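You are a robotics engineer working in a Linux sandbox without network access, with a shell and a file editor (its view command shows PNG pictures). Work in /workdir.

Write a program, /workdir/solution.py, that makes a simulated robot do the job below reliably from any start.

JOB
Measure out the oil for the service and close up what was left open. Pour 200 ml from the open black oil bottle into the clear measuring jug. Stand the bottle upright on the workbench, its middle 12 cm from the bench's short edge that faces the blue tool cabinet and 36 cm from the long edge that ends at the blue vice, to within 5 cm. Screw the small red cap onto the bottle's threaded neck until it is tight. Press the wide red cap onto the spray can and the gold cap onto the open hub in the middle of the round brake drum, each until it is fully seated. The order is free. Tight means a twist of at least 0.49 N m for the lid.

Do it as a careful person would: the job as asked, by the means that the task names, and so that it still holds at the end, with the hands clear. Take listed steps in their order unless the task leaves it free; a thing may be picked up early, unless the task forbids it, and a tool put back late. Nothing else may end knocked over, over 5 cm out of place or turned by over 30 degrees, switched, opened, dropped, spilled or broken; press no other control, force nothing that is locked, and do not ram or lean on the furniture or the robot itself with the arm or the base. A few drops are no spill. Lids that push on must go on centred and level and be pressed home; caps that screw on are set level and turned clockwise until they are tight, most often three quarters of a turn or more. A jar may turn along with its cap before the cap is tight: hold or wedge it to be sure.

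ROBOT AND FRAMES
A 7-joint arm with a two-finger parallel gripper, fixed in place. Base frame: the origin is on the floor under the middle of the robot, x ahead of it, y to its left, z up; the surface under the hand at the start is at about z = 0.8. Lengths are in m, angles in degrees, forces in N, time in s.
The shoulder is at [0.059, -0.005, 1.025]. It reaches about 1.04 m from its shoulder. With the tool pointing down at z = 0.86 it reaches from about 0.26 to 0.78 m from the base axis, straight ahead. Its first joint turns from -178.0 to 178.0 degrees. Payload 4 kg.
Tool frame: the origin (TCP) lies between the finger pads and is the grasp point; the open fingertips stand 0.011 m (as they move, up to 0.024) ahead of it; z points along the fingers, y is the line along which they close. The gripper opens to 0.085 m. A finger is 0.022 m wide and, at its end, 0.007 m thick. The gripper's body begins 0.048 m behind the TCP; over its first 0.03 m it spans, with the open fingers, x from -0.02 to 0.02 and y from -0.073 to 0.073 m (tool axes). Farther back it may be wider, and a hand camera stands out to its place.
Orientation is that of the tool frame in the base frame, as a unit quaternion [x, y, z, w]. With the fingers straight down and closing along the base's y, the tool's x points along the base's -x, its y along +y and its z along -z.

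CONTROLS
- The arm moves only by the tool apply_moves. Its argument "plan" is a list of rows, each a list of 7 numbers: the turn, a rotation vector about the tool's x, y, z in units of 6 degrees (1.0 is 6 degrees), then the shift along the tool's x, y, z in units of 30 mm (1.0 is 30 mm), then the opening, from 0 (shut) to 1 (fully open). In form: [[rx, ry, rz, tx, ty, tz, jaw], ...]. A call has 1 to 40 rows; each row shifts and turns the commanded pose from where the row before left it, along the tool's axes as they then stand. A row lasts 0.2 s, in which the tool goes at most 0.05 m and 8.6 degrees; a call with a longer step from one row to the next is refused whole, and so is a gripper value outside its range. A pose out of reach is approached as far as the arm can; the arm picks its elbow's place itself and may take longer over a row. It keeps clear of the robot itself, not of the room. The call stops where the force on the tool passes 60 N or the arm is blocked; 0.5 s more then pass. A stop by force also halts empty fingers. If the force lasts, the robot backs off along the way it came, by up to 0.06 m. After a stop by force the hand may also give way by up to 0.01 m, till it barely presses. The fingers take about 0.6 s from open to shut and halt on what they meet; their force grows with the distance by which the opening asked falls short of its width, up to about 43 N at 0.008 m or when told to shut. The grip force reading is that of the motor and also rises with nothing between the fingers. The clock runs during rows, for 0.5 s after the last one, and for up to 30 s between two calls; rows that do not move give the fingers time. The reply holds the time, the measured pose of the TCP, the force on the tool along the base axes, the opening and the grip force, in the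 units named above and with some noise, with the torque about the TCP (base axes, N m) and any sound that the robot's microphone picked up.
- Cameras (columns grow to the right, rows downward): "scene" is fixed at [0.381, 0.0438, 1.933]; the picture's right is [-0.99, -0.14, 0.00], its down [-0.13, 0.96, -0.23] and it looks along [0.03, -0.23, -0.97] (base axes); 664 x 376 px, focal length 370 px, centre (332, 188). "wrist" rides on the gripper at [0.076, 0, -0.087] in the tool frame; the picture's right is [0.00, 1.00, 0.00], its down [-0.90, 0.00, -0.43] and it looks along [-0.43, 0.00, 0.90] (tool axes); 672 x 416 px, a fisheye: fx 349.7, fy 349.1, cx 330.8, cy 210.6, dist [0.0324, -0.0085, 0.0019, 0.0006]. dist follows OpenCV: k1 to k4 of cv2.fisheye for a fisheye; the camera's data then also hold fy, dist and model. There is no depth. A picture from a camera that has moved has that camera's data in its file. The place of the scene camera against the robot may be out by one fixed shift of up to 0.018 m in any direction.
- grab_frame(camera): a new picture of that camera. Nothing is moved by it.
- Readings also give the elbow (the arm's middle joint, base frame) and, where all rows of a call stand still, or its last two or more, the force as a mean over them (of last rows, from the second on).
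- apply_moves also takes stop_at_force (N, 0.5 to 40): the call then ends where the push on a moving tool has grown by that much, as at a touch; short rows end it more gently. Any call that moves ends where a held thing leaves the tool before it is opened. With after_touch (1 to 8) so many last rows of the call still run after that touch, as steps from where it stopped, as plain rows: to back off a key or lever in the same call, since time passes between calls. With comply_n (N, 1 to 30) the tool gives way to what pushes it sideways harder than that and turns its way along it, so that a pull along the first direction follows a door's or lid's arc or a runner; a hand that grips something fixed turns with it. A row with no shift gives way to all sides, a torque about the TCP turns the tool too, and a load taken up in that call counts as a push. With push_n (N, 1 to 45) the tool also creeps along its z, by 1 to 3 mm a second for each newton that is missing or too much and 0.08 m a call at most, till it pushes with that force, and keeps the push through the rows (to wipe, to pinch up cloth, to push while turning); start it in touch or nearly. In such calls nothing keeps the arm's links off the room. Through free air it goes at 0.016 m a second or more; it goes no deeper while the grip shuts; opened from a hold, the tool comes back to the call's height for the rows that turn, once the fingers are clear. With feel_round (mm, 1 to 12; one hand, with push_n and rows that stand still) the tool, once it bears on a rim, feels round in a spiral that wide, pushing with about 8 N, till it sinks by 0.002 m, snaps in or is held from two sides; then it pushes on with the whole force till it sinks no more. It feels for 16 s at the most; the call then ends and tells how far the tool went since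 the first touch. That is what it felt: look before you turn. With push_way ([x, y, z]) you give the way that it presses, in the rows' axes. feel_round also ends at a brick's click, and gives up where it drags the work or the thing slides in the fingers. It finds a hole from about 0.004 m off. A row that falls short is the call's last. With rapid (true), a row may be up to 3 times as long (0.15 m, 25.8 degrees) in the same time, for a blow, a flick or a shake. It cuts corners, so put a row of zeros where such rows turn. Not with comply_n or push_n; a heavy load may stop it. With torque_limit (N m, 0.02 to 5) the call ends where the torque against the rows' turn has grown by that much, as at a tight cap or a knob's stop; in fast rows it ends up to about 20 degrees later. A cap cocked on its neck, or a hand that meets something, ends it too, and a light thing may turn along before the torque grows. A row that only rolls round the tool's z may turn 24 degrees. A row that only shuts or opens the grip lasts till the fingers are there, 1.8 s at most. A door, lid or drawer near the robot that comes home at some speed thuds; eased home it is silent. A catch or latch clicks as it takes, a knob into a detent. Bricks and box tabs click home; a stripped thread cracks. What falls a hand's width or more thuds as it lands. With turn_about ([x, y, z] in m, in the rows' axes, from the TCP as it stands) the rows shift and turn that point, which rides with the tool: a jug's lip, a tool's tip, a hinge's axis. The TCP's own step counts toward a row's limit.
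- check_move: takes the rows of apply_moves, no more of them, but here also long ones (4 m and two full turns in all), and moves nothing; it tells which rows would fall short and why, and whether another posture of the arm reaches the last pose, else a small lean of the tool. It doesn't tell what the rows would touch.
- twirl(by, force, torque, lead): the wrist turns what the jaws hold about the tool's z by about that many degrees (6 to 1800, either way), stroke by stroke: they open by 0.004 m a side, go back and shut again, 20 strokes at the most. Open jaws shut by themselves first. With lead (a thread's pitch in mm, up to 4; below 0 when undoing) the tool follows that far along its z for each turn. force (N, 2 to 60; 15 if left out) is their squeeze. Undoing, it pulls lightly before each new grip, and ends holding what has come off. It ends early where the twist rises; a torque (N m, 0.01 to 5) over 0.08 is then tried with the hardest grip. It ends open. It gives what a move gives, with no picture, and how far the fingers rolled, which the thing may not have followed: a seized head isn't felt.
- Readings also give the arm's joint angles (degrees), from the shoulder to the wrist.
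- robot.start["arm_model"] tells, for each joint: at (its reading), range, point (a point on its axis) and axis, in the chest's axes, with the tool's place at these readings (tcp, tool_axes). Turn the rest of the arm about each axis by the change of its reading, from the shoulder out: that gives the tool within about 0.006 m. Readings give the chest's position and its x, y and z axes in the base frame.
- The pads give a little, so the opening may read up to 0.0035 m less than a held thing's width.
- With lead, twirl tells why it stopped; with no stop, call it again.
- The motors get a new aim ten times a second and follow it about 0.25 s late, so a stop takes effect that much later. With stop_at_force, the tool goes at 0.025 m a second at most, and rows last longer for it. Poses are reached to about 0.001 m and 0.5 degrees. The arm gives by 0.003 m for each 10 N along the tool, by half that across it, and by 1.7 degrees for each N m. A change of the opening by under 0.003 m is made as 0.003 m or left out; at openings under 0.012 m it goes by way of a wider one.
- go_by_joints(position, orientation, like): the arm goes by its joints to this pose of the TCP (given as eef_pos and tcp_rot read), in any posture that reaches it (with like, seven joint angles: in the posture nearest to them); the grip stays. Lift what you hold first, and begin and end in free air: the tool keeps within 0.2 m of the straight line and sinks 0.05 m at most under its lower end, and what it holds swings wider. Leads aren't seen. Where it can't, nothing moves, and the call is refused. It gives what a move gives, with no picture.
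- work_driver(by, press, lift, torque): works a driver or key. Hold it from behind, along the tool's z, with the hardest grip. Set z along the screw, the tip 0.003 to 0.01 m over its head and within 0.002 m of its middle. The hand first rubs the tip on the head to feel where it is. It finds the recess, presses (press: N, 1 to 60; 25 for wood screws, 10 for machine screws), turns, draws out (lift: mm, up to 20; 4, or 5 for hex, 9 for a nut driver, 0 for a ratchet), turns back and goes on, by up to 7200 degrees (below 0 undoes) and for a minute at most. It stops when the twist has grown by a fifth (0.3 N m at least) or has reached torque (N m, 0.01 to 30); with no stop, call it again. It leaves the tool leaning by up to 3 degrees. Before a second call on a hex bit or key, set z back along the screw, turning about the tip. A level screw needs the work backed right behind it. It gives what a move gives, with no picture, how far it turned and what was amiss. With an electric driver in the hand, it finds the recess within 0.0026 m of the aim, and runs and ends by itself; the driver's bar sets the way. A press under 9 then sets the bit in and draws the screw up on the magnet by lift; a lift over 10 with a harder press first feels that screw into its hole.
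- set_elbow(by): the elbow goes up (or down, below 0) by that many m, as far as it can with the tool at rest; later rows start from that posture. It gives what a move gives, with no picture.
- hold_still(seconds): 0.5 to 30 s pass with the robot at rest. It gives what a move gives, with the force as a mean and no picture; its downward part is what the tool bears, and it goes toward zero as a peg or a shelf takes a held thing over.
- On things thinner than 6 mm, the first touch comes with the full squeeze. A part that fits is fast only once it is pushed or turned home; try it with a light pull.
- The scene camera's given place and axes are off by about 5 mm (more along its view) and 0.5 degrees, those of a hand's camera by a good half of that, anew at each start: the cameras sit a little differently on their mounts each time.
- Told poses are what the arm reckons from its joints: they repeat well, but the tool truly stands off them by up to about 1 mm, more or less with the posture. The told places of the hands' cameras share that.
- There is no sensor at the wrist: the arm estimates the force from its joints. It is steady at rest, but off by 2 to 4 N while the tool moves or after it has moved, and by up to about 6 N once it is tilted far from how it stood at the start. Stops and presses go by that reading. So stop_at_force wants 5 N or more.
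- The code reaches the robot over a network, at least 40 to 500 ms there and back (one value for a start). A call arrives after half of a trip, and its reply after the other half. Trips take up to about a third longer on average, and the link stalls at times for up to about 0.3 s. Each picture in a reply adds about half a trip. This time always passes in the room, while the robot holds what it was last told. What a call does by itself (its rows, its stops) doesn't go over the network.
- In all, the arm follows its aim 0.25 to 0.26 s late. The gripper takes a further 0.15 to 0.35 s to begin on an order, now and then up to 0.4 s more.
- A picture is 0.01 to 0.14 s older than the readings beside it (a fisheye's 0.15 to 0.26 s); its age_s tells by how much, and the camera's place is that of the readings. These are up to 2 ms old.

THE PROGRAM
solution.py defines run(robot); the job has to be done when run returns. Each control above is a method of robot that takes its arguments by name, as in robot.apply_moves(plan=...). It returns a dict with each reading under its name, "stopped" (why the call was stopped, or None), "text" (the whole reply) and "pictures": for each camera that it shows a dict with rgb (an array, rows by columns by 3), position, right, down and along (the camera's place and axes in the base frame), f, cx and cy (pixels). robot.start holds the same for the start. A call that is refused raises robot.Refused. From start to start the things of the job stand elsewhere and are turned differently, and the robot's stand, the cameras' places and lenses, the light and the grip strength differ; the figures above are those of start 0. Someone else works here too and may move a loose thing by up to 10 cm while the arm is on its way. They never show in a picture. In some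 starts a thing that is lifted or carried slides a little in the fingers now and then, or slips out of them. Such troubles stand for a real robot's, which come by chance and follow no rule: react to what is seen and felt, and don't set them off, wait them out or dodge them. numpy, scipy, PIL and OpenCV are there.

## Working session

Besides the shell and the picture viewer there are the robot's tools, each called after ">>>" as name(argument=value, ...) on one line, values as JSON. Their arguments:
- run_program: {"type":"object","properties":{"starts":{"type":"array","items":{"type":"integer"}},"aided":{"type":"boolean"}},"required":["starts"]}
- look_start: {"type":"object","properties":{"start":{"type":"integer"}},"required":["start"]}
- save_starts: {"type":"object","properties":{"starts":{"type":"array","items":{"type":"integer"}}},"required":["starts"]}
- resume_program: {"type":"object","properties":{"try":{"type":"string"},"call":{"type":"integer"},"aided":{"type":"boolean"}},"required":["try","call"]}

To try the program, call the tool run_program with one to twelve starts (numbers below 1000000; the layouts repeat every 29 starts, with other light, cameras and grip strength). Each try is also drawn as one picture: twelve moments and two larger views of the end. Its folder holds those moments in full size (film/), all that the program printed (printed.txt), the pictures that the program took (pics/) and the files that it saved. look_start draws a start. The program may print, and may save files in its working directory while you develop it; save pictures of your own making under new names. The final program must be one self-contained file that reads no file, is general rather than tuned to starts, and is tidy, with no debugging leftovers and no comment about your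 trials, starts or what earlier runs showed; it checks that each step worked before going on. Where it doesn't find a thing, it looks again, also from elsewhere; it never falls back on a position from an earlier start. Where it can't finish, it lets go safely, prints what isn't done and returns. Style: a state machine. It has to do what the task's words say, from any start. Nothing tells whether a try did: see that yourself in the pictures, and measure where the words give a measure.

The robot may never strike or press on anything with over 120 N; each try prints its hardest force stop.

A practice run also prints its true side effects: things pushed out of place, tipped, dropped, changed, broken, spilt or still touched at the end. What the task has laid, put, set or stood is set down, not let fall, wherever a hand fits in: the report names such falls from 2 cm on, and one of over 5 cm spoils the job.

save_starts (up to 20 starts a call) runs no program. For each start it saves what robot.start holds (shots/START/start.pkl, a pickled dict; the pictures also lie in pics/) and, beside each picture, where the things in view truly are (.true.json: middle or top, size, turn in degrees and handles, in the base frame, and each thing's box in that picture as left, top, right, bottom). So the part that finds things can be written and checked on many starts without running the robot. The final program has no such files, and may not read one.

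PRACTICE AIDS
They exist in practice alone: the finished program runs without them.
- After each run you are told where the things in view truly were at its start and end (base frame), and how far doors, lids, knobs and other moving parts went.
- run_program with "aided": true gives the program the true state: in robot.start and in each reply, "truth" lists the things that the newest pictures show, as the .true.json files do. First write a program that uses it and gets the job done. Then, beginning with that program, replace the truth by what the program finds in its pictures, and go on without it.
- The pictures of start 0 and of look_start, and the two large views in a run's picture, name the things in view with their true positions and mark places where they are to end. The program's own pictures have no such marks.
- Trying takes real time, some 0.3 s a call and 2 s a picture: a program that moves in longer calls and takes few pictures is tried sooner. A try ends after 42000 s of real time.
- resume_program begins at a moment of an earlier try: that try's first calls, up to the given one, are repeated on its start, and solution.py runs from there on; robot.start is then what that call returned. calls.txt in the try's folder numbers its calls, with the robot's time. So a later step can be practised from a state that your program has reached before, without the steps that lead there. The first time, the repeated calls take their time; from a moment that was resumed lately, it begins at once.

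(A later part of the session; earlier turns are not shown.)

```bash
cd /workdir; sed -n 1,380p dev/p6_job.py
```

```text
# --------------------------------------------------------------------------------------------------------- oil

OIL_WANTED, OIL_NEWTONS_PER_ML = 200, 0.00853
DRY_TILT, STEEPEST = 55, 102
# The millilitres that the bottle keeps at each tilt, with a broad side down.
TILTS = (0, 45, 60, 65, 70, 73, 76, 78, 80, 82, 94, STEEPEST)
KEPT = (949, 940, 913, 890, 852, 817, 765, 717, 648, 564, 84, 0)


class Gauge:
    """Reckons how much oil has run out, by weighing many guesses of the bottle's fill and of the flow."""

    def __init__(self, poured=0.0, left=None):
        """Begins with what is in the jug, and with what an earlier gauge took to be left in the bottle."""
        guesses = np.meshgrid(np.arange(150.0, 940, 3), np.geomspace(8, 26, 9), (0.85, 0.93, 1, 1.08, 1.16))
        self.left, self.briskness, self.scale = (guess.ravel() for guess in guesses)
        self.out = np.full(len(self.left), poured)
        self.misfit = ((self.left - left) / 25) ** 2 if left else 0 * self.left
        self.time, self.rest = 0.0, []

    def excess(self, tilt):
        """What each guess has over the lip's level."""
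        return np.maximum(0, self.scale * (self.left - np.interp(tilt, TILTS, KEPT)))

    def flow(self, tilt):
        return self.briskness * (self.excess(tilt) / 100) ** 1.5

    def advance(self, tilt, time):
        """Lets the oil run at this tilt up to a time."""
        for _ in range(8):
            flowed = self.flow(tilt) * max(0, time - self.time) / 8
            self.out, self.left = self.out + flowed, self.left - flowed / self.scale
        self.time = max(time, self.time)

    def weigh(self, newtons):
        """Takes in a force reading. Only those of one rest can be compared, since any move shifts them."""
        self.rest.append(newtons / OIL_NEWTONS_PER_ML - self.out)

    def misfits(self):
        return self.misfit + (len(self.rest) * np.var(self.rest, 0) / 3.0 ** 2 if self.rest else 0)

    def end_rest(self):
        self.misfit, self.rest = self.misfits(), []

    def weights(self):
        misfits = self.misfits()
        weights = np.exp((misfits.min() - misfits) / 2)
        return weights / weights.sum()

    def poured(self, tilt, ahead):
        """The millilitres that will be in the jug so many seconds ahead."""
        return float(self.weights() @ (self.out + ahead * self.flow(tilt)))

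    def head(self, tilt):
        return float(self.weights() @ self.excess(tilt))

    def remains(self):
        return float(self.weights() @ self.left)

    def tilt_for(self, excess):
        """The tilt at which this much, and hardly more, stands over the lip's level."""
        order = np.argsort(self.left)
        most = self.left[order][np.searchsorted(np.cumsum(self.weights()[order]), 0.97)]
        return float(np.interp(most - excess, KEPT[::-1], TILTS[::-1]))


# --------------------------------------------------------------------------------------------------------- job

# How a thing is held: its width as the jaws read it, the opening asked, the fingers' height over its foot.
Hold = namedtuple("Hold", "width ask low")
HOLDS = {"gold cap": Hold(0.0496, 0, 0.012), "wide cap": Hold(0.0625, 0.056, 0.012),
         "small cap": Hold(0.0393, 0, 0.003), "can": Hold(0.066, 0.06, 0.108), "bottle": Hold(0.033, 0, 0.199)}
SIDE_HOLD = Hold(0.0552, 0, 0.125)
# What a cap goes on, the height of that seat's top and of the cap's foot when it is on, and the push that sets it.
Cap = namedtuple("Cap", "seat rim home push")
CAPS = {"gold cap": Cap("drum", 0.068, 0.060, 24), "wide cap": Cap("can", 0.161, 0.130, 14),
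        "small cap": Cap("bottle", 0.223, 0.205, 18)}
# Each thing that is carried, as balls about its foot.
LOADS = {"gold cap": np.array([[0, 0, 0.015, 0.028]]), "wide cap": np.array([[0, 0, 0.022, 0.036]]),
         "small cap": np.array([[0, 0, 0.011, 0.021]]),
         "can": np.array([[0, 0, z, 0.033] for z in (0.02, 0.055, 0.09, 0.128)]),
         "bottle": np.array([[x, 0, z, 0.029] for x in (-0.032, 0, 0.032) for z in (0.02, 0.052, 0.084, 0.116, 0.148)]
                            + [[0, 0, 0.2, 0.022]])}
OPEN = 0.085
TIGHT_TORQUE = 0.49
GOAL_FROM_CORNER = np.array([-0.12, -0.36, 0])
WEDGE_FROM_VICE = np.array([-0.092, -0.035, 0])
DUTIES = {"gold cap": "the gold cap is not pressed home on the hub",
          "wide cap": "the wide cap is not pressed home on the spray can",
          "oil": "the oil is not measured out",
          "small cap": "the small cap is not tight on the bottle",
          "bottle": "the bottle does not stand at its place"}
AFTER = {"small cap": "oil", "bottle": "small cap"}


def top_grip(name, azimuth, lean):
    """The tool's pose that holds a round thing from above, about the thing's foot."""
    hold, rot = HOLDS[name], leaning(azimuth, lean)
    edge = 0.011 * min(1, lean / 25)
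    height = hold.low + (0.011 - edge) * np.sin(np.radians(lean))
    return height * UP - rot @ [-edge, 0, fingertip(hold.width)], rot


def side_grip(end, pitch):
    """The tool's pose that holds the bottle by its broad faces, coming from one end."""
    return SIDE_HOLD.low * UP - 0.026 * heading(end), leaning(end, 90 - pitch)


def tip_grip(name, tilt, azimuth, lean, width):
    """The tool's pose, about the foot of a fallen cap, that takes it by its middle with the very fingertips."""
    half, rot = SHAPES[name].height / 2, turn([0, 1, 0], -tilt) @ leaning(azimuth, lean)
    return half * UP - (fingertip(width) + 0.011 - half) * rot[:, 2], rot


def tipped(jug, way, side, tilt):
    """The bottle's pose when it tips toward the azimuth way, one broad side down, its lip over the jug."""
    rot = turn(UP, way + 90 * side) @ turn([1, 0, 0], side * tilt)
    height = np.interp(tilt, (0, 30, 45, 60, 75, 100), (0.315, 0.285, 0.26, 0.235, 0.21, 0.195))
    lip = jug + height * UP - np.interp(tilt, (0, 30, 45), (0.11, 0.05, 0.02)) * heading(way)
    return lip - rot @ [0, -side * 0.0165, 0.21], rot


def standing(grip, foot, azimuth):
    """The tool's pose, facing the azimuth, at which a thing in this grip stands upright on a place."""
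    return chain((foot, turn(UP, azimuth - facing(grip[1]))), grip)


def as_load(name, pose):
    """A thing's balls in the tool frame, given its pose there."""
    return np.column_stack([LOADS[name][:, :3] @ pose[1].T + pose[0], LOADS[name][:, 3]])


def ways_to_take(name, pose, grips, back=0.0):
    """Paths down to each grip on a thing and up again, beginning where the fingers are well above it."""
    top, paths = max((part @ pose[1][2]).max() for part in SHAPES[name].parts) + pose[0][2], []
    for grip in grips:
        tool = chain(pose, grip)
        before, lift = backed(tool, back), top - tool[0][2] + 0.06
        paths.append([raised(before, lift), raised(before, lift / 2), before, tool, raised(tool, 0.05)])
    return paths


def ways_down(poses, grip):
    """Paths that bring a thing in this grip down to each pose, and take the empty hand away."""
    downs = [chain(pose, grip) for pose in poses]
    return [[raised(down, 0.12), raised(down, 0.06), down] + [raised(backed(down, 0.02), by) for by in (0, 0.08, 0.17)]
            for down in downs]


def ways_to_pour(jug, grip):
    """Paths that tip the bottle over the jug, and for each the way and side that tipped() takes."""
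    choices = [(way, side) for way in range(0, 360, 10) for side in (1, -1)]
    tilts = np.linspace(0, STEEPEST, 8)
    return [[chain(tipped(jug, *choice, tilt), grip) for tilt in tilts] for choice in choices], choices


class Job:
    """The state machine. Each state is a method that returns the next state; a Trouble leads to recover."""

    def __init__(self, robot):
        self.robot, self.room = robot, Room()
        self.arm = Arm(robot, self.room)
        self.eye = Eye(robot, self.arm, self.room)
        self.oil, self.oil_left, self.oil_unread = 0.0, None, False
        self.todo, self.duty = list(DUTIES), "survey"
        self.seated = set()
        self.failures, self.moves = Counter(), Counter()
        self.can_stood = self.spout = None

    def run(self):
        state = self.survey
        while state:
            try:
                state = state()
            except (Trouble, self.robot.Refused) as trouble:
                print("%s: %s" % (state.__name__, trouble))
                self.failures[self.duty] += 1
                state = self.recover if sum(self.failures.values()) < 30 else None
        for duty in self.todo:
            print("Not done:", DUTIES[duty])

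    # States: the course of the job

    def survey(self):
        """Finds the things on the bench, looking again from other places for those that are missed."""
        self.duty = "survey"
        covered = self.seated | {CAPS[name].seat for name in self.seated - {"small cap"}}
        names = [name for name in LOOSE if name not in covered]
        for swing in (0, 12, -12):
            names = self.eye.survey(names, swing + 4 * self.failures["survey"])
            if not names:
                break
        return self.choose

    def choose(self):
        hopeful = [duty for duty in self.todo if self.failures[duty] < 5]
        ready = [duty for duty in hopeful if AFTER.get(duty) not in hopeful]
        if not ready:
            return self.finish
        self.duty = min(ready, key=lambda duty: (duty not in self.seated, self.failures[duty]))
        if self.duty in self.seated:
            return self.wedge if self.duty == "small cap" else self.check_cap
        if self.duty == "oil":
            return self.check_oil if self.oil_unread else self.take_bottle
        return self.check_bottle if self.duty == "bottle" else self.take_cap

    def recover(self):
        """Frees the hand of whatever it still holds, and begins anew with a look at the bench."""
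        arm = self.arm
        arm.wait()
        name = next(iter(self.eye.held), None)
        if name and arm.grips() and name not in self.seated:
            self.moves["unload"] += 1
            if self.moves["unload"] < 4:
                self.unload(name)
            else:
                arm.touch(raised(arm.pose, -0.5), 7)
        self.moves["unload"] = 0
        self.let_go()
        for _ in range(2):
            arm.rise(0.05)
        return self.survey if self.failures["survey"] < 3 else self.finish

    def finish(self):
        self.arm.rise(0.05)

    # States: the caps

    def take_cap(self):
        name, cap = self.duty, CAPS[self.duty]
        seat = self.eye.place_of(cap.seat)
        pose = self.eye.look_at(name)
        grips, costs = [], []
        for lean in (0,) if name == "small cap" else (0, 15, 25, 35, 45, 55):
            grip = top_grip(name, 0, lean)
            onward = self.arm.price(self.ways_onto(seat, grip), skip=(cap.seat, name), load=as_load(name, undo(grip)))
            grips += [top_grip(name, azimuth, lean) for azimuth in AROUND]
            costs += [onward + lean / 60] * len(AROUND)
        if tilt_of(pose) == 0 and self.price_of_taking(name, pose, grips, costs) < np.inf:
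            self.take(name, grips, costs, HOLDS[name])
            return self.set_cap
        if tilt_of(pose) == 0 and self.shift_can(name, grips, costs):
            return self.take_cap
        return self.fetch_cap

    def fetch_cap(self):
        """Brings a cap that has fallen over, or stands in an awkward place, to a free place and nearer to upright."""
        name, eye = self.duty, self.eye
        self.count(name, 8, "the %s does not come to stand upright" % name)
        tilt, height = tilt_of(eye.things[name]), SHAPES[name].height
        ways = [(HOLDS[name], (0, 180), (0,) if tilt == 90 else AROUND)]
        if tilt == 90:
            ways.append((Hold(height, height - 0.008, 0), (90, -90), (0,)))
        poses, prices = self.spare_poses(name)
        for hold, azimuths, spins in ways:
            grips, costs, plain = [], [], []
            for azimuth in azimuths:
                for lean in (-45, -35, 0, 20, 35, 45, 55):
                    grip = tip_grip(name, tilt, azimuth, lean, hold.width)
                    onward = self.arm.price(ways_down(poses, grip), prices, skip=(name, "bench"))
                    grips += [chain((np.zeros(3), turn(UP, spin)), grip) for spin in spins]
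                    costs += [onward + abs(lean) / 100] * len(spins)
                    plain += [grip] * len(spins)
            if self.price_of_taking(name, eye.things[name], grips, costs) < np.inf:
                self.hold(name, undo(plain[self.take(name, grips, costs, hold)]))
                self.put_down(name, poses, prices)
                return self.take_cap
        raise Trouble("the hand can't get at the %s" % name)

    def set_cap(self):
        arm, eye, name, cap = self.arm, self.eye, self.duty, CAPS[self.duty]
        paths = self.ways_onto(eye.place_of(cap.seat), undo(eye.held[name]))
        path = paths[arm.reach(paths, skip=(cap.seat,))]
        view = self.watch_load(name)
        moved = eye.spot(cap.seat, view)
        if moved is None:
            raise Trouble("the %s is not where it was" % cap.seat)
        if moved > 0.015:
            return self.set_cap
        foot = at(eye.place_of(cap.seat), cap.home)
        home = standing(undo(eye.held[name]), foot, facing(path[2][1]))
        arm.trace([raised(home, cap.rim - cap.home + 0.03)])
        arm.trace([raised(home, cap.rim - cap.home + 0.008)], 0.02)
        arm.sounds = ""
        arm.touch(raised(home, -0.003), 7)
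        if arm.p[2] > home[0][2] + 0.0065:
            arm.press(10, 5, feel_round=6)
        self.check_hold(name, HOLDS[name])
        if arm.p[2] > home[0][2] + 0.0065:
            raise Trouble("the %s does not go onto its seat" % name)
        self.seated.add(name)
        if name == "small cap":
            return self.run_down
        eye.note(name, (foot, LEVEL))
        arm.press(cap.push, 10)
        self.let_go()
        arm.withdraw(0.08)
        return self.check_cap

    def check_cap(self):
        """A push-on cap is home when it shows on its seat and has been heard to snap."""
        self.seated.discard(self.duty)
        self.eye.look_at(self.duty)
        if self.eye.place_of(self.duty)[2] < BENCH_Z + 0.05:
            raise Trouble("the %s has come off its seat" % self.duty)
        self.seated.add(self.duty)
        if "snap" not in self.arm.sounds:
            return self.press_cap
        self.todo.remove(self.duty)
        return self.choose

    def press_cap(self):
        """Presses the cap home from above with the shut fingertips."""
        arm, name = self.arm, self.duty
        top = self.eye.place_of(name) + SHAPES[name].height * UP
        choices = [(azimuth, lean) for azimuth in AROUND for lean in (0, 15, 25, 35, 45)]
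        paths = []
        for azimuth, lean in choices:
            rot = leaning(azimuth, lean)
            tool = top - rot @ [-0.011 * min(1, lean / 10), 0, fingertip(0.01)], rot
            paths.append([raised(tool, 0.06), raised(tool, 0.006), raised(tool, -0.01)])
        path = paths[arm.reach(paths, [lean / 60 for _, lean in choices], skip=(name, CAPS[name].seat))]
        arm.grip(0)
        arm.trace([path[1]], 0.02)
        for force in (15, 25, 35, 45):
            if "snap" not in arm.sounds:
                arm.press(force, 12)
        arm.withdraw(0.06)
        arm.grip(OPEN)
        if "snap" not in arm.sounds:
            raise Trouble("the %s did not snap home" % name)
        return self.check_cap

    def run_down(self):
        """Turns the small cap down its thread, until the bottle goes round with it."""
        arm, eye = self.arm, self.eye
        for _ in range(4):
            before = eye.things["bottle"]
            arm.roll([10] * 29, push_n=CAPS["small cap"].push)
            view = eye.past_load(eye.snap())
            guesses = [(before[0], turn(UP, yaw)) for yaw in range(0, 180, 20)]
            pose, quality = best_fit(SHAPES["bottle"], [view], guesses, level_spread(0.008, 12))
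            if quality < SHAPES["bottle"].sure:
                raise Trouble("the bottle does not show under the hand")
            eye.note("bottle", pose)
            if abs(wrapped(azimuth_of(pose[1][:, 0]) - azimuth_of(before[1][:, 0]), 180)) > 8:
                self.let_go()
                arm.withdraw(0.05)
                return self.wedge
            arm.grip(0.06)
            arm.withdraw(0.0)
            arm.roll([-20] * 14 + [-10])
            arm.grip(0)
        raise Trouble("the small cap does not take the thread")

    def wedge(self):
        """Carries the bottle by its cap to the vice, whose back keeps it from turning, and tightens the cap there."""
        arm, eye = self.arm, self.eye
        start, vice = eye.look_at("bottle"), eye.things["vice"]
        back = (start[0] if apart(start[0], self.goal()) < 0.025 else self.goal()), start[1]
        grips = [raised(top_grip("small cap", end, 0), CAPS["small cap"].home - 0.008) for end in (0, 180)]
        paths, costs, choices = [], [], []
        for grip in grips:
            for yaw in (90, -90):
                for lift, aside in ((0.022, 0.02), (0.022, 0.035), (0.022, 0.005), (0.05, 0.02), (0.1, 0.02)):
                    end = chain(vice, (WEDGE_FROM_VICE, turn(UP, yaw)))
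                    near = end[0] + vice[1] @ [-aside, 0, 0], end[1]
                    far = near[0] + vice[1] @ [0, -0.07, 0], end[1]
                    way = [start, *line(start, far, count=5), *line(far, near, count=2), *line(near, far, count=2),
                           *line(far, back, count=5)]
                    way = [chain(raised(pose, lift), grip) for pose in way]
                    paths.append([raised(way[0], 0.03), *way[:8], rolled(way[7], 50), *way[7:]])
                    costs.append(20 * lift)
                    choices.append((grip, chain(end, grip)))
        index = arm.reach(paths, costs, skip=("bottle", "bench"), load=as_load("bottle", undo(grips[0])),
                          laden=set(range(1, 18)) - {9}, wanted=0.015, least=0.002)
        path, (grip, snug) = paths[index], choices[index]
        if arm.touch(chain(start, grip), 10):
            raise Trouble("the hand met something on its way to the small cap")
        arm.grip(0)
```

```bash
cd /workdir; sed -n 381,720p dev/p6_job.py
```

```text
        self.hold("bottle", undo(grip))
        self.check_hold("small cap", HOLDS["small cap"])
        arm.trace(path[1:9], 0.015, 5)
        self.watch_load("bottle")
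        if np.linalg.norm(eye.held["bottle"][0] - undo(grip)[0]) > 0.008:
            raise Trouble("the bottle has slid in the fingers")
        tight = self.tighten(snug, vice[1])
        self.hold("bottle", rolled(eye.held["bottle"], facing(path[8][1]) - facing(arm.rot)))
        arm.trace([(path[12][0], arm.rot), *path[12:]], 0.012, 4)
        self.watch_load("bottle")
        self.set_down("bottle", standing(undo(eye.held["bottle"]), back[0], facing(arm.rot)))
        arm.withdraw(0.08)
        if not tight:
            raise Trouble("the small cap did not come tight")
        self.todo.remove("small cap")
        return self.choose

    # States: the bottle and the oil

    def check_bottle(self):
        if apart(self.eye.look_at("bottle")[0], self.goal()) > 0.038:
            return self.take_bottle
        self.todo.remove("bottle")
        return self.choose

    def take_bottle(self):
        self.count("take " + self.duty, 10, "the bottle has been taken up too often")
        bottle = self.eye.look_at("bottle")
        poses, prices = self.goal_poses()
        grips, costs = [], []
        for pitch in (12, 20, 28, 36):
            grip = side_grip(0, pitch)
            load = as_load("bottle", undo(grip))
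            onward = self.arm.price(ways_down(poses, grip), prices, skip=("bottle", "bench"), load=load, laden=range(3))
            if self.duty == "oil":
                paths = ways_to_pour(self.eye.place_of("jug"), grip)[0]
                onward += self.arm.price(paths, skip=("bottle",), load=load, wanted=0.02)
            grips += [grip, side_grip(180, pitch)]
            costs += [onward + abs(pitch - 22) / 40] * 2
        if self.price_of_taking("bottle", bottle, grips, costs, 0.02) == np.inf and self.moves["bottle"] < 3:
            poses = [(bottle[0] + share * (self.goal() - bottle[0]), bottle[1] @ turn(UP, yaw))
                     for share in (0.4, 1) for yaw in range(-90, 91, 30)]
            self.shift("bottle", poses, [self.price_of_taking("bottle", pose, grips, costs, 0.02) for pose in poses])
            return self.take_bottle
        self.take("bottle", grips, costs, SIDE_HOLD, 0.02)
        return self.find_jug if self.duty == "oil" else self.stand_bottle

    def find_jug(self):
        """With the bottle upright in the hand, looks where the jug stands."""
        arm, eye = self.arm, self.eye
        grip, jug = undo(eye.held["bottle"]), eye.place_of("jug")
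        paths, costs = [], []
        for azimuth in AROUND:
            for height in (0.05, 0.11, 0.17):
                for column in (125, 537):
                    p, rot = standing(grip, at(jug, height), azimuth)
                    paths.append([eye.sighting(jug + 0.04 * UP, rot, (column, 215), p[2])])
                    costs.append(10 * height + 5 * eye.blocked(paths[-1][0], jug + 0.02 * UP, ("jug",)))
        arm.reach(paths, costs, grip[1][2], least=0.02, wanted=0.05)
        view = self.watch_load("bottle")
        moved = eye.spot("jug", view)
        if moved is None:
            raise Trouble("the jug is not where it was")
        if moved > 0.03:
            return self.find_jug
        return self.aim if self.fit_to_pour() else self.stand_bottle

    def aim(self):
        """Brings the lip over the jug, short of the tilt at which oil runs, and looks whether all is still in place."""
        arm, eye = self.arm, self.eye
        grip, jug = undo(eye.held["bottle"]), eye.place_of("jug")
        paths, choices = ways_to_pour(jug, grip)
        self.spout = (jug, *choices[arm.reach(paths, upright=grip[1][2], wanted=0.02)])
        self.watch_load("bottle")
        if self.fit_to_pour():
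            self.tip(DRY_TILT)
            moved = eye.spot("jug", self.watch_load("bottle"))
            if self.fit_to_pour() and (moved or 0) < 0.012:
                return self.pour
            self.tip(0)
        self.count("aim", 6, "the bottle does not come to hang right over the jug")
        return self.find_jug

    def pour(self):
        """Tips the bottle step by step, and meters the oil by how the load lightens while the arm is at rest."""
        arm, gauge = self.arm, Gauge(self.oil, self.oil_left)
        target, steps = OIL_WANTED - 0.05 * (OIL_WANTED - self.oil), 0
        try:
            self.tip(gauge.tilt_for(min(80, target - self.oil + 35)))
            gauge.advance(0, arm.reply["time"] - 0.1)
            arm.wait()
            while (missing := target - gauge.poured(self.tilt(), 1.4)) > 0 and len(gauge.rest) < 25 and steps < 20:
                was = self.tilt()
                if len(gauge.rest) >= 4 and gauge.head(was) < min(35, 2 * missing):
                    gauge.end_rest()
                    self.tip(max(was + 0.5, gauge.tilt_for(min(125, missing + 35))))
                    gauge.advance(was, arm.reply["time"] - 0.1)
                    steps += 1
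                weight = arm.wait(0.7)[2]
                gauge.advance(self.tilt(), arm.reply["time"] - 0.35)
                gauge.weigh(weight)
        finally:
            gauge.end_rest()
            gauge.advance(self.tilt(), arm.reply["time"] + 0.9)
            self.oil, self.oil_left, self.oil_unread = gauge.poured(0, 0), gauge.remains(), True
            if arm.grips():
                self.tip(0)
        return self.stand_bottle

    def stand_bottle(self):
        self.put_down("bottle", *self.goal_poses())
        return self.choose

    def check_oil(self):
        """Reads how much the jug holds; where its level can't be made out, what was metered has to do."""
        seen = self.eye.oil_in_jug()
        self.oil, self.oil_unread = self.oil if seen is None else seen, False
        print("The jug holds %.0f ml, as %s." % (self.oil, "metered" if seen is None else "seen"))
        if self.oil > OIL_WANTED - 7:
            self.todo.remove("oil")
        else:
            self.count("top up", 4, "the oil does not reach its mark")
        return self.choose

    # Places and ways

    def goal(self):
        return self.eye.corner[0] + self.eye.corner[1] @ GOAL_FROM_CORNER

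    def goal_poses(self):
        """Poses of the bottle at and close around its goal, with their costs."""
        choices = [(offset, yaw) for offset in [np.zeros(3), *circle(0.022, 6)] for yaw in AROUND[::2]]
        return ([(self.goal() + offset, self.eye.corner[1] @ turn(UP, yaw)) for offset, yaw in choices],
                [40 * np.linalg.norm(offset) for offset, _ in choices])

    def spare_poses(self, name):
        """Poses at free places, with their costs. Failing better, a cap may lie there with its top to the robot."""
        choices = [(place, tilt, yaw) for place in self.eye.free_places() for yaw in AROUND[1::2]
                   for tilt in ((0, 90) if name in CAPS else (0,))]
        return ([resting(name, place, tilt, azimuth_of(-place) + yaw) for place, tilt, yaw in choices],
                [tilt / 90 * (5 + abs(yaw) / 60) for _, tilt, yaw in choices])

    def ways_onto(self, seat, grip):
        """Paths that bring the cap onto its seat, each beginning where the seat is in view."""
        cap, paths = CAPS[self.duty], []
        for azimuth in AROUND:
            home = standing(grip, at(seat, cap.home), azimuth_of(seat) + azimuth)
            over = raised(home, cap.rim - cap.home + 0.03)
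            look = self.eye.sighting(at(seat, cap.rim), home[1], (331, 130), over[0][2] + 0.04)
            turns = [rolled(home, by) for by in range(50, 301, 50)] if self.duty == "small cap" else []
            paths.append([look, over, home] + turns)
        return paths

    def price_of_taking(self, name, pose, grips, costs, back=0.0):
        return self.arm.price(ways_to_take(name, pose, grips, back), costs, skip=(name, "bench"))

    # Steps that the states share

    def take(self, name, grips, costs, hold, back=0.0, lift=0.05):
        """Grips a thing in the best of several ways (the tool's poses about its foot), lifts it and tells which."""
        arm, eye = self.arm, self.eye
        tilt = tilt_of(eye.things[name])
        for _ in range(4):
            index = arm.reach(ways_to_take(name, eye.things[name], grips, back), costs, skip=(name, "bench"))
            view = eye.snap()
            moved = eye.spot(name, view)
            if moved is None:
                eye.look_at(name)
            elif not eye.follow_others(name, view) and moved < 0.008:
                break
        else:
            raise Trouble("the %s does not stay in place" % name)
        if tilt_of(eye.things[name]) != tilt:
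            raise Trouble("the %s has turned over" % name)
        over, _, before, tool, _ = ways_to_take(name, eye.things[name], [grips[index]], back)[0]
        arm.trace([over])
        eye.handled.add(name)
        if arm.touch(before, 10) or (back and arm.touch(tool, 10)):
            raise Trouble("the hand met something on its way to the %s" % name)
        arm.grip(hold.ask)
        p, rot = chain(undo(arm.pose), eye.things[name])
        self.hold(name, (p - (p + rot @ (grips[index][0][2] * UP))[1] * LEVEL[1], rot))
        self.check_hold(name, hold)
        arm.trace([raised(arm.pose, lift)], 0.015)
        self.check_hold(name, hold)
        return index

    def shift_can(self, name, grips, costs):
        """Sets the spray can a little aside, if that makes room for the hand at a cap. Tells whether it did."""
        eye = self.eye
        if self.moves["can"] > 2 or "wide cap" in self.seated or apart(eye.place_of("can"), eye.place_of(name)) > 0.2:
            return False
        can = eye.look_at("can")
        if not self.moves["can"]:
            self.can_stood = can[0]
        poses, prices = [(self.can_stood + offset, LEVEL) for offset in circle(0.04, 12)], []
        for pose in poses:
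            eye.note("can", pose)
            prices.append(self.price_of_taking(name, eye.things[name], grips, costs))
        eye.note("can", can)
        if min(prices) < np.inf:
            self.shift("can", poses, prices)
        return min(prices) < np.inf

    def shift(self, name, poses, costs):
        """Takes a thing from above, carries it low over the bench and stands it at the best of several poses."""
        arm, start = self.arm, self.eye.things[name]
        if min(costs) == np.inf:
            raise Trouble("there is no better place for the %s" % name)
        leans = (25, 35, 50) if name == "can" else (0, 20, 35)
        grips = [top_grip(name, azimuth, lean) for lean in leans for azimuth in AROUND]
        self.moves[name] += 1
        self.take(name, grips, np.repeat(leans, len(AROUND)) / 100, HOLDS[name], lift=0.018)
        grip, paths, prices = undo(self.eye.held[name]), [], []
        now = chain(raised(arm.pose, -0.018), self.eye.held[name])
        if apart(now[0], start[0]) > 0.01:
            raise Trouble("the %s was moved" % name)
        for pose, cost in zip(poses, costs):
            for lift in (0.018, 0.05, 0.1, 0.18):
                way = [raised(step, lift) for step in (now, *line(now, pose, count=6))] + [pose, raised(pose, 0.07)]
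                paths.append([chain(step, grip) for step in way])
                prices.append(cost + 15 * lift + 3 * apart(now[0], pose[0]) + angle_between(now[1], pose[1]) / 300)
        options = arm.options(paths, prices, ("bench",), here=True, wanted=0.02, least=0.004)
        if not options:
            raise Trouble("no way found to set the %s aside" % name)
        *way, down, clear = paths[options[0][1]]
        arm.trace(way, 0.015, 5)
        self.set_down(name, down)
        arm.trace([clear], 0.02)

    def count(self, move, most, complaint):
        """Keeps a move from being repeated without end."""
        self.moves[move] += 1
        if self.moves[move] > most:
            raise Trouble(complaint)

    def check_hold(self, name, hold):
        if not self.arm.grips() or abs(self.arm.width - hold.width) > 0.005:
            raise Trouble("the fingers don't hold the %s" % name)

    def hold(self, name, pose):
        self.eye.forget(name)
        self.eye.held = {name: pose}
        self.arm.load = as_load(name, pose)

    def let_go(self):
        self.arm.grip(OPEN)
        self.eye.held, self.arm.load = {}, NO_BALLS

    def watch_load(self, name):
        """Looks whether the load has slid in the fingers. Gives the view, with the load masked out."""
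        view = self.eye.snap()
        if not self.arm.grips():
            raise Trouble("the %s has left the fingers" % name)
        self.hold(name, self.eye.refit_load(name, view))
        return self.eye.past_load(view)

    def unload(self, name):
        """Sets the load down right below if it hangs low over a vacant place, and else at a free place."""
        arm, eye = self.arm, self.eye
        arm.withdraw(0.02)
        pose = chain(arm.pose, eye.held[name])
        rest = settled(name, pose)
        if pose[0][2] < rest[0][2] + 0.08 and angle_between(pose[1], rest[1]) < 25 and eye.vacant(rest[0][:2], name):
            self.set_down(name, chain(rest, undo(eye.held[name])))
        else:
            arm.rise(0.04)
            self.put_down(name, *self.spare_poses(name))

    def put_down(self, name, poses, costs):
        """Carries the load to the best of several poses, sets it down there and takes the hand away."""
        arm, eye = self.arm, self.eye
        for _ in range(3):
            before = eye.held[name]
            index = arm.reach(ways_down(poses, undo(before)), costs, None if name in CAPS else before[1][:, 2],
                              skip=("bench",), laden=range(3))
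            if name in CAPS:
                break
            if not eye.follow_others(name, self.watch_load(name)) and angle_between(before[1], eye.held[name][1]) < 3:
                break
        path = ways_down([poses[index]], undo(eye.held[name]))[0]
        self.set_down(name, path[2])
        arm.trace([backed(arm.pose, 0.02), path[-1]], 0.02)

    def set_down(self, name, down):
        """Lowers the load until the bench bears it, and lets go."""
        arm = self.arm
        arm.trace([raised(down, 0.018)], 0.02)
        if not arm.touch(raised(down, -0.015), 7):
            raise Trouble("the %s does not come to stand" % name)
        self.eye.note(name, settled(name, chain(arm.pose, self.eye.held[name])))
        self.let_go()

    def fit_to_pour(self):
        """Whether the fingers are still well on the bottle's flat sides."""
        place = undo(self.eye.held["bottle"])[0]
        return abs(place[0]) < 0.036 and place[2] < SIDE_HOLD.low + 0.016 and self.arm.width > SIDE_HOLD.width - 0.002

    def tilt(self):
        return slant(chain(self.arm.pose, self.eye.held["bottle"]))

    def tip(self, end):
        """Tips the bottle to this tilt, along the way that keeps its lip over the jug."""
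        start, grip = self.tilt(), undo(self.eye.held["bottle"])
        tilts = np.linspace(start, end, 2 + int(abs(end - start) / 5))[1:]
        self.arm.trace([chain(tipped(*self.spout, tilt), grip) for tilt in tilts], 0.045, 8)

    def twist(self, by, **options):
        """Turns the tool clockwise about the vertical and gives the torque against that."""
        self.arm.follow([(self.arm.p, turn(UP, -by) @ self.arm.rot)], 0.004, 0.51 * abs(by), **options)
        return self.arm.reply["torque"][2]

    def tighten(self, snug, vice_axes):
        """Bears down on the bottle, its foot against the vice, and turns its cap. Tells whether that came tight.

        The torque's reading errs anew after every move, so means are compared: in free air, and under load.
        """
        arm, free = self.arm, self.arm.pose
        toward, along, _ = vice_axes.T
        slack = []
        for _ in range(3):
            self.twist(-6)
            slack += [self.twist(2) for _ in range(3)]
        arm.trace([raised((snug[0] - 0.006 * toward, snug[1]), 0.008), raised(snug, 0.004)], 0.004)
        push = float(np.clip(0.55 * arm.reply["grasp_force"], 14, 22))
        arm.press(push, 8)
        cap, lean = arm.p - 0.008 * UP, turn(along, -4)
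        arm.follow([(cap + lean @ (arm.p - cap) + 0.002 * toward - 0.004 * along, lean @ arm.rot)], 0.004, 2, push_n=push)
        readings, most = [], 0.0
        while len(readings) < 20 and most < TIGHT_TORQUE + 0.22:
            readings.append(self.twist(2, push_n=push) - np.mean(slack))
            most = max(most, sum(readings[-5:]) / 5)
        upright = leaning(facing(arm.rot), 0)
        arm.withdraw(0.012)
        arm.trace([(free[0], upright)], 0.006, 2)
        return most > TIGHT_TORQUE + 0.09


def run(robot):
    Job(robot).run()
```

```bash
cd /workdir; cat dev/p5_eye.py
```

```text
# What takes up room around each thing's foot: (x, y of one end, x, y of the other, radius, height).
BULK = {
    "small cap": [(0, 0, 0, 0, 0.02, 0.022)],
    "wide cap": [(0, 0, 0, 0, 0.033, 0.046)],
    "gold cap": [(0, 0, 0, 0, 0.028, 0.03)],
    "drum": [(0, 0, 0, 0, 0.094, 0.049), (0, 0, 0, 0, 0.068, 0.068)],
    "can": [(0, 0, 0, 0, 0.033, 0.145), (0, 0, 0, 0, 0.015, 0.161)],
    "jug": [(0, 0, 0, 0, 0.06, 0.145), (-0.06, 0, 0.09, 0, 0.013, 0.145)],
    "bottle": [(-0.032, 0, 0.032, 0, 0.029, 0.175), (0, 0, 0, 0, 0.022, 0.226)],
    "vice": [(0, -0.02, 0, 0.02, 0.065, 0.015), (-0.04, -0.06, -0.04, 0.06, 0.025, 0.015),
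             (0.04, -0.06, 0.04, 0.06, 0.025, 0.015), (-0.045, -0.02, -0.045, 0.02, 0.02, 0.07),
             (-0.02, 0, 0.09, 0, 0.042, 0.1), (0.057, -0.05, 0.057, 0.05, 0.035, 0.127),
             (0.13, -0.07, 0.13, 0.07, 0.015, 0.1)],
}
LOOSE = ("drum", "bottle", "jug", "can", "wide cap", "gold cap", "small cap")
CLUTTER_HEIGHT = 0.08
AROUND = range(-165, 181, 15)
# The camera's places for a survey: distance from the base axis, azimuth from the bench's middle, height, lean.
SURVEY = ((0.43, -22, 0.55, -18), (0.43, 22, 0.55, -18), (0.53, 24, 0.52, -3), (0.66, 15, 0.5, 4),
          (0.66, -15, 0.5, 4), (0.53, -24, 0.52, -3))


class Eye:
    """Takes pictures, and keeps track of where the things are and of what the hand holds."""

    def __init__(self, robot, arm, room):
        self.robot, self.arm, self.room = robot, arm, room
        self.lens = Lens(robot.start["pictures"]["wrist"])
        scene = robot.start["pictures"]["scene"]
        place, along = np.array(scene["position"]), np.array(scene["along"])
        self.middle = place + along * (BENCH_Z - place[2]) / along[2]
        self.mount, self.tint, self.corner = np.zeros(6), None, None
        self.bare = None
        self.things, self.held = {}, {}
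        self.handled = set()

    def place_of(self, name):
        if name not in self.things:
            raise Trouble("the %s has not been found" % name)
        return self.things[name][0]

    def note(self, name, pose):
        self.things[name] = pose
        foot, rot = pose
        if tilt_of(pose):
            shape, middle = SHAPES[name], middle_of(name, pose)[:2]
            self.room.put(name, (middle, middle, np.hypot(shape.radius, shape.height / 2), 2 * shape.radius))
            return
        self.room.put(name, *[((foot + rot @ [x0, y0, 0])[:2], (foot + rot @ [x1, y1, 0])[:2], radius,
                               foot[2] - BENCH_Z + height) for x0, y0, x1, y1, radius, height in BULK[name]])

    def forget(self, name):
        self.things.pop(name, None)
        self.room.things.pop(name, None)

    def tilts(self, name):
        """How a thing may rest: a cap that the hand has been at may have fallen over."""
        return (0, 90) if name in self.handled and name in TOP_RIMS else (0,)

    def snap(self):
        """A new view, taken at rest."""
        self.arm.wait()
        view = View(self.robot.grab_frame(camera="wrist")["pictures"]["wrist"], self.arm.width, self.mount)
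        if self.tint is not None:
            view.balance(self.tint)
        return view

    def past_load(self, view):
        for name, pose in self.held.items():
            view.hide(SHAPES[name], chain(self.arm.pose, pose))
        return view

    def refit_load(self, name, view):
        """How the load sits in the hand (its pose in the tool frame), seeing that it may have slid on the pads."""
        held, whole = self.held[name], copy(view)
        whole.free = np.ones_like(view.free)
        if name != "bottle":
            return self.refit_cap(name, held, whole)
        if slant(held) < 140:
            return self.refit_bottle(held, whole)
        cap = chain(held, CAP_ON_BOTTLE)
        place, rot = self.refit_cap("small cap", cap, whole)
        return chain((place, rot if angle_between(rot, cap[1]) > 6 else cap[1]), undo(CAP_ON_BOTTLE))

    def refit_cap(self, name, held, view):
        tool, shape = self.arm.pose, SHAPES[name]
        parts, rims = shape.parts, [TOP_RIMS[name]] if name in TOP_RIMS else []
        if name == "wide cap":
            squeeze = LEVEL + ((self.arm.width - 0.002) / 0.0634 - 1) * np.outer(held[1][1], held[1][1])
            parts, rims = [parts[0] @ squeeze], [rims[0] @ squeeze]
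        shape = Shape(shape.sure, shape.height, parts, rims, colour=None if name == "gold cap" else shape.colour)
        guesses = [chain(tool, (held[0] + 0.006 * way[[0, 2, 1]], held[1])) for way in (np.zeros(3), *circle(1, 6))]
        found = [best_fit(shape, [view], guesses, np.array([0.006, 0.001, 0.006, 0.3, spin, 0]), tool[1])
                 for spin in (0.5, 7)]
        pose, quality = found[found[1][1] > 1.1 * found[0][1]]
        return chain(undo(tool), pose) if quality > 0.75 * shape.sure else held

    def refit_bottle(self, held, view):
        """Fits the bottle in a grip from its end: first roughly to softened edges, from many guesses, then finely."""
        tool, shape, soft = self.arm.pose, BOTTLE_IN_HAND, copy(view)
        soft.edges = 3 * cv2.GaussianBlur(view.edges, (0, 0), 4)
        spread = np.array([0.01, 0.001, 0.01, 0.3, 6, 0])
        slid = [chain(tool, chain((np.zeros(3), turn([0, 1, 0], swing)), (held[0] - sunk * held[1][:, 2], held[1])))
                for swing in range(-20, 21, 10) for sunk in (-0.01, 0.005, 0.02, 0.035, 0.05)]
        found = []
        for guesses, reach in (([chain(tool, held)], 0.3), ([chain(tool, held)], 1), (slid, 1)):
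            rough = best_fit(shape, [soft], guesses, reach * spread, tool[1])[0]
            found.append(best_fit(shape, [view], [rough], spread / 5, tool[1]))
        pose, quality = max(found, key=lambda result: result[1])
        return chain(undo(tool), pose) if quality > shape.sure else held

    def on_bench(self, xy, margin=0.0):
        inside = ((xy - self.corner[0][:2]) @ self.corner[1][:2, :2] < -margin).all(-1)
        return inside & (np.linalg.norm(xy, axis=-1) < 1.08)

    def vacant(self, xy, name):
        """Where on the bench a thing might stand, given the others."""
        room = Room()
        room.things = {other: self.room.things[other] for other, pose in self.things.items()
                       if pose[0][2] < BENCH_Z + 0.05}
        points = np.concatenate([xy, np.full(xy.shape[:-1] + (1,), BENCH_Z + 0.012)], -1)
        return self.on_bench(xy, 0.012) & (room.gap(points[..., None, :], 0, (name, "bench")) > 0.012)

    def survey(self, names, swing=0.0):
        """Looks over the whole bench from above and notes where these things are. Gives those that it missed."""
        if self.corner is None:
            self.room.put("unknown", (self.middle[:2], self.middle[:2], 2.0, 0.225))
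        views = []
        for reach, aside, height, lean in SURVEY:
            choices = [(out, down, inward, roll) for out in (0, 0.06) for down in (0, 0.07) for inward in (0, 0.5)
                       for roll in (0, 25, -25)]
            poses = []
            for out, down, inward, roll in choices:
                azimuth = azimuth_of(self.middle) + swing + aside * (1 - inward)
                place = at((reach + out) * heading(azimuth), height - down)
                poses.append([camera_pose(place, azimuth + roll, lean - 90 * out)])
            self.arm.reach(poses, np.abs(choices) @ [8, 8, 2, 0.02])
            views.append(self.snap())
        if self.corner is None:
            views.append(View(self.robot.start["pictures"]["wrist"]))
            self.mount, self.tint = find_mount(views), bench_tint(views)
            for view in views:
                view.correct(self.mount)
                view.balance(self.tint)
        chart = Chart(views, 0.6 * heading(azimuth_of(self.middle)), 0.6)
        if self.corner is None:
            self.find_bench(chart)
            self.room.things.pop("unknown")
        known = dict(self.things)
        for name in names:
            self.forget(name)
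        for name in names:
            pose, quality = locate(name, chart, lambda xy: self.vacant(xy, name), self.tilts(name))
            if quality > SHAPES[name].sure:
                self.note(name, self.with_handle(views, pose) if name == "jug" else pose)
        missed = [name for name in names if name not in self.things]
        for name in set(missed) & set(known):
            self.note(name, known[name])
        self.map_clutter(chart)
        return missed

    def find_bench(self, chart):
        """Finds the vice, then the two edges that meet at it. The corner's x axis points out over the short edge."""
        vice, quality = locate("vice", chart, lambda xy: np.linalg.norm(xy, axis=-1) < 0.9)
        guess = vice[0] + vice[1] @ [0.065, 0.11, 0], vice[1]
        corner, sharp = best_fit(SHAPES["corner"], chart.views, [guess], level_spread(0.03, 3))
        if quality < SHAPES["vice"].sure or sharp < SHAPES["corner"].sure:
            raise Trouble("the bench's corner with the vice was not found")
        self.corner = corner
        self.note("vice", fit(SHAPES["vice"], chart.views, (vice[0], corner[1]), level_spread(0.004))[0])

    @staticmethod
    def with_handle(views, jug):
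        poses = [(jug[0], turn(UP, yaw)) for yaw in range(0, 360, 30)]
        return best_fit(SHAPES["handle"], views, poses, level_spread(0, 16))[0]

    def map_clutter(self, chart):
        """Whatever is neither bench nor flat blue cloth nor a known thing is taken as something to keep clear of."""
        for view in chart.views:
            for name, pose in self.things.items():
                view.hide(SHAPES[name], pose, 5)
        (bench, count), (cloth, _) = chart.layer("bench", 0.012), chart.layer("blue", 0.012)
        xy = chart.grid.points(0)[..., :2]
        odd = (bench + cloth < 0.25 * count) & self.on_bench(xy, 0.02)
        odd = cv2.morphologyEx(np.uint8(odd), cv2.MORPH_OPEN, np.ones((7, 7)))
        distance = (ndimage.distance_transform_edt(1 - odd) - ndimage.distance_transform_edt(odd)) * chart.grid.cell
        self.room.layers = [(chart.grid, distance, CLUTTER_HEIGHT)] if odd.any() else []
        self.bare = chart.grid, ndimage.distance_transform_edt(cloth < 0.5 * count + 0.1) * chart.grid.cell

    def free_places(self):
        """The roomiest places on the bare bench within easy reach."""
        grid, bare = self.bare
        points = grid.points(0.02)
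        xy, reach = points[..., :2], np.linalg.norm(points[..., :2], axis=-1)
        room = np.minimum(bare, self.room.gap(points[..., None, :], 0, ("bench",)))
        room = np.where(self.on_bench(xy, 0.08) & (reach > 0.35) & (reach < 0.68), room, -1)
        for _ in range(4):
            place = grid.peak(room)[0]
            room[np.linalg.norm(xy - place, axis=-1) < 0.08] = -1
            yield at(place, 0)

    def spot(self, name, view, tilts=()):
        """Finds a thing at or near its last known place. Gives how far it has moved, or None."""
        shape, before = SHAPES[name], self.things[name]

        def nearby(xy):
            return self.vacant(xy, name) & (np.linalg.norm(xy - before[0][:2], axis=-1) < 0.15)

        spin = 6 if name == "bottle" or tilt_of(before) == 90 else 0
        pose, quality = best_fit(shape, [view], [before], level_spread(0.006, spin))
        other, better = locate(name, Chart([view], before[0], 0.22), nearby, tilts or (tilt_of(before),))
        if better > quality + (0.01 if tilt_of(other) == 90 else 0.05):
            pose, quality = (self.with_handle([view], other) if name == "jug" else other), better
        if quality < shape.sure:
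            return None
        self.note(name, pose)
        return apart(pose[0], before[0])

    def follow_others(self, name, view):
        """Finds anew the other things that should show in a view and don't. Tells whether any has moved."""
        moved = []
        for other, pose in list(self.things.items()):
            shape = SHAPES[other]
            if other in LOOSE and other != name and shape.outline(view, pose)[3].mean() > 0.75 \
                    and not self.blocked(self.arm.pose, middle_of(other, pose), (other,)) \
                    and fit(shape, [view], pose, level_spread(0.004), 3)[1] < 0.65 * shape.sure:
                moved.append(self.spot(other, view) or 0)
        return max(moved, default=0) > 0.008

    def sighting(self, target, rot, pixel, tcp_z):
        """The tool's pose with these axes and at this height from which a point shows at a pixel."""
        ray = rot @ CAMERA_AXES.T @ self.lens.ray(pixel)
        lens = rot @ CAMERA_AT
        return target + ray * (tcp_z + lens[2] - target[2]) / min(ray[2], -0.05) - lens, rot

    def blocked(self, pose, target, skip):
        """Whether something stands between the camera and a point."""
        sight = np.linspace(pose[0] + pose[1] @ CAMERA_AT, target, 12)[:-1]
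        return bool(self.room.gap(sight, 0.02, skip) < 0)

    def face(self, name, distance, steep, aside=0.0):
        """Takes the empty hand to where it has a good view of a thing, and gives that view."""
        foot = self.place_of(name)
        target = middle_of(name, self.things[name])
        choices = [(swing, lift) for swing in range(-150, 181, 30) for lift in (0, 15, 30) if steep + lift <= 100]
        poses, costs = [], []
        for swing, lift in choices:
            azimuth, lean = azimuth_of(foot) + swing, 90 - steep - lift
            poses.append([camera_pose(target - distance * leaning(azimuth, lean)[:, 2], azimuth, lean - 8)])
            costs.append(abs(swing - aside) / 90 + lift / 20 + 5 * self.blocked(poses[-1][0], target, (name,)))
        self.arm.reach(poses, costs, least=0.03, wanted=0.07)
        return self.snap()

    def look_at(self, name):
        """Goes and finds a thing anew, if need be from several sides."""
        for distance, aside in ((0.33, 0), (0.4, 50), (0.45, -50)):
            view = self.face(name, distance, 70, aside)
            if self.spot(name, view, self.tilts(name)) is not None:
                pose = self.things[name]
                if 90 in self.tilts(name) and tilt_of(pose) != 90 and pose[0][2] < BENCH_Z + 0.05:
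                    self.note(name, resting(name, pose[0], 180 * shows_hollow(name, view, pose), 0))
                self.follow_others(name, view)
                return self.things[name]
        raise Trouble("the %s is not where it was" % name)

    def oil_in_jug(self):
        """Reads the oil's level from close by, from side after side until three readings agree. None if none do."""
        jug = self.look_at("jug")[0]
        target, readings, taken = jug + 0.03 * UP, [], []
        choices = [(distance, azimuth) for distance in (0.19, 0.23, 0.28) for azimuth in AROUND]
        poses = [[camera_pose(target - distance * leaning(azimuth, 45)[:, 2], azimuth, 25)]
                 for distance, azimuth in choices]
        costs = [25 * distance + 9 * self.blocked(pose, jug + 0.045 * heading(azimuth + 180), ("jug",))
                 for (distance, azimuth), (pose,) in zip(choices, poses)]
        for _ in range(6):
            stale = [sum(3 * max(0, 1 - abs(wrapped(azimuth - other)) / 40) for other in taken) for _, azimuth in choices]
            taken.append(choices[self.arm.reach(poses, np.add(costs, stale), least=0.025, wanted=0.04)][1])
            view = self.snap()
            if (self.spot("jug", view) or 0) > 0.015:
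                raise Trouble("the jug was moved")
            readings.append(read_oil(view, jug))
            known = np.sort([reading for reading in readings if reading is not None])
            if len(known) > 2 and min(known[2:] - known[:-2]) < 9:
                return float(known[np.argmin(known[2:] - known[:-2]):][:3].mean())
        return None
```

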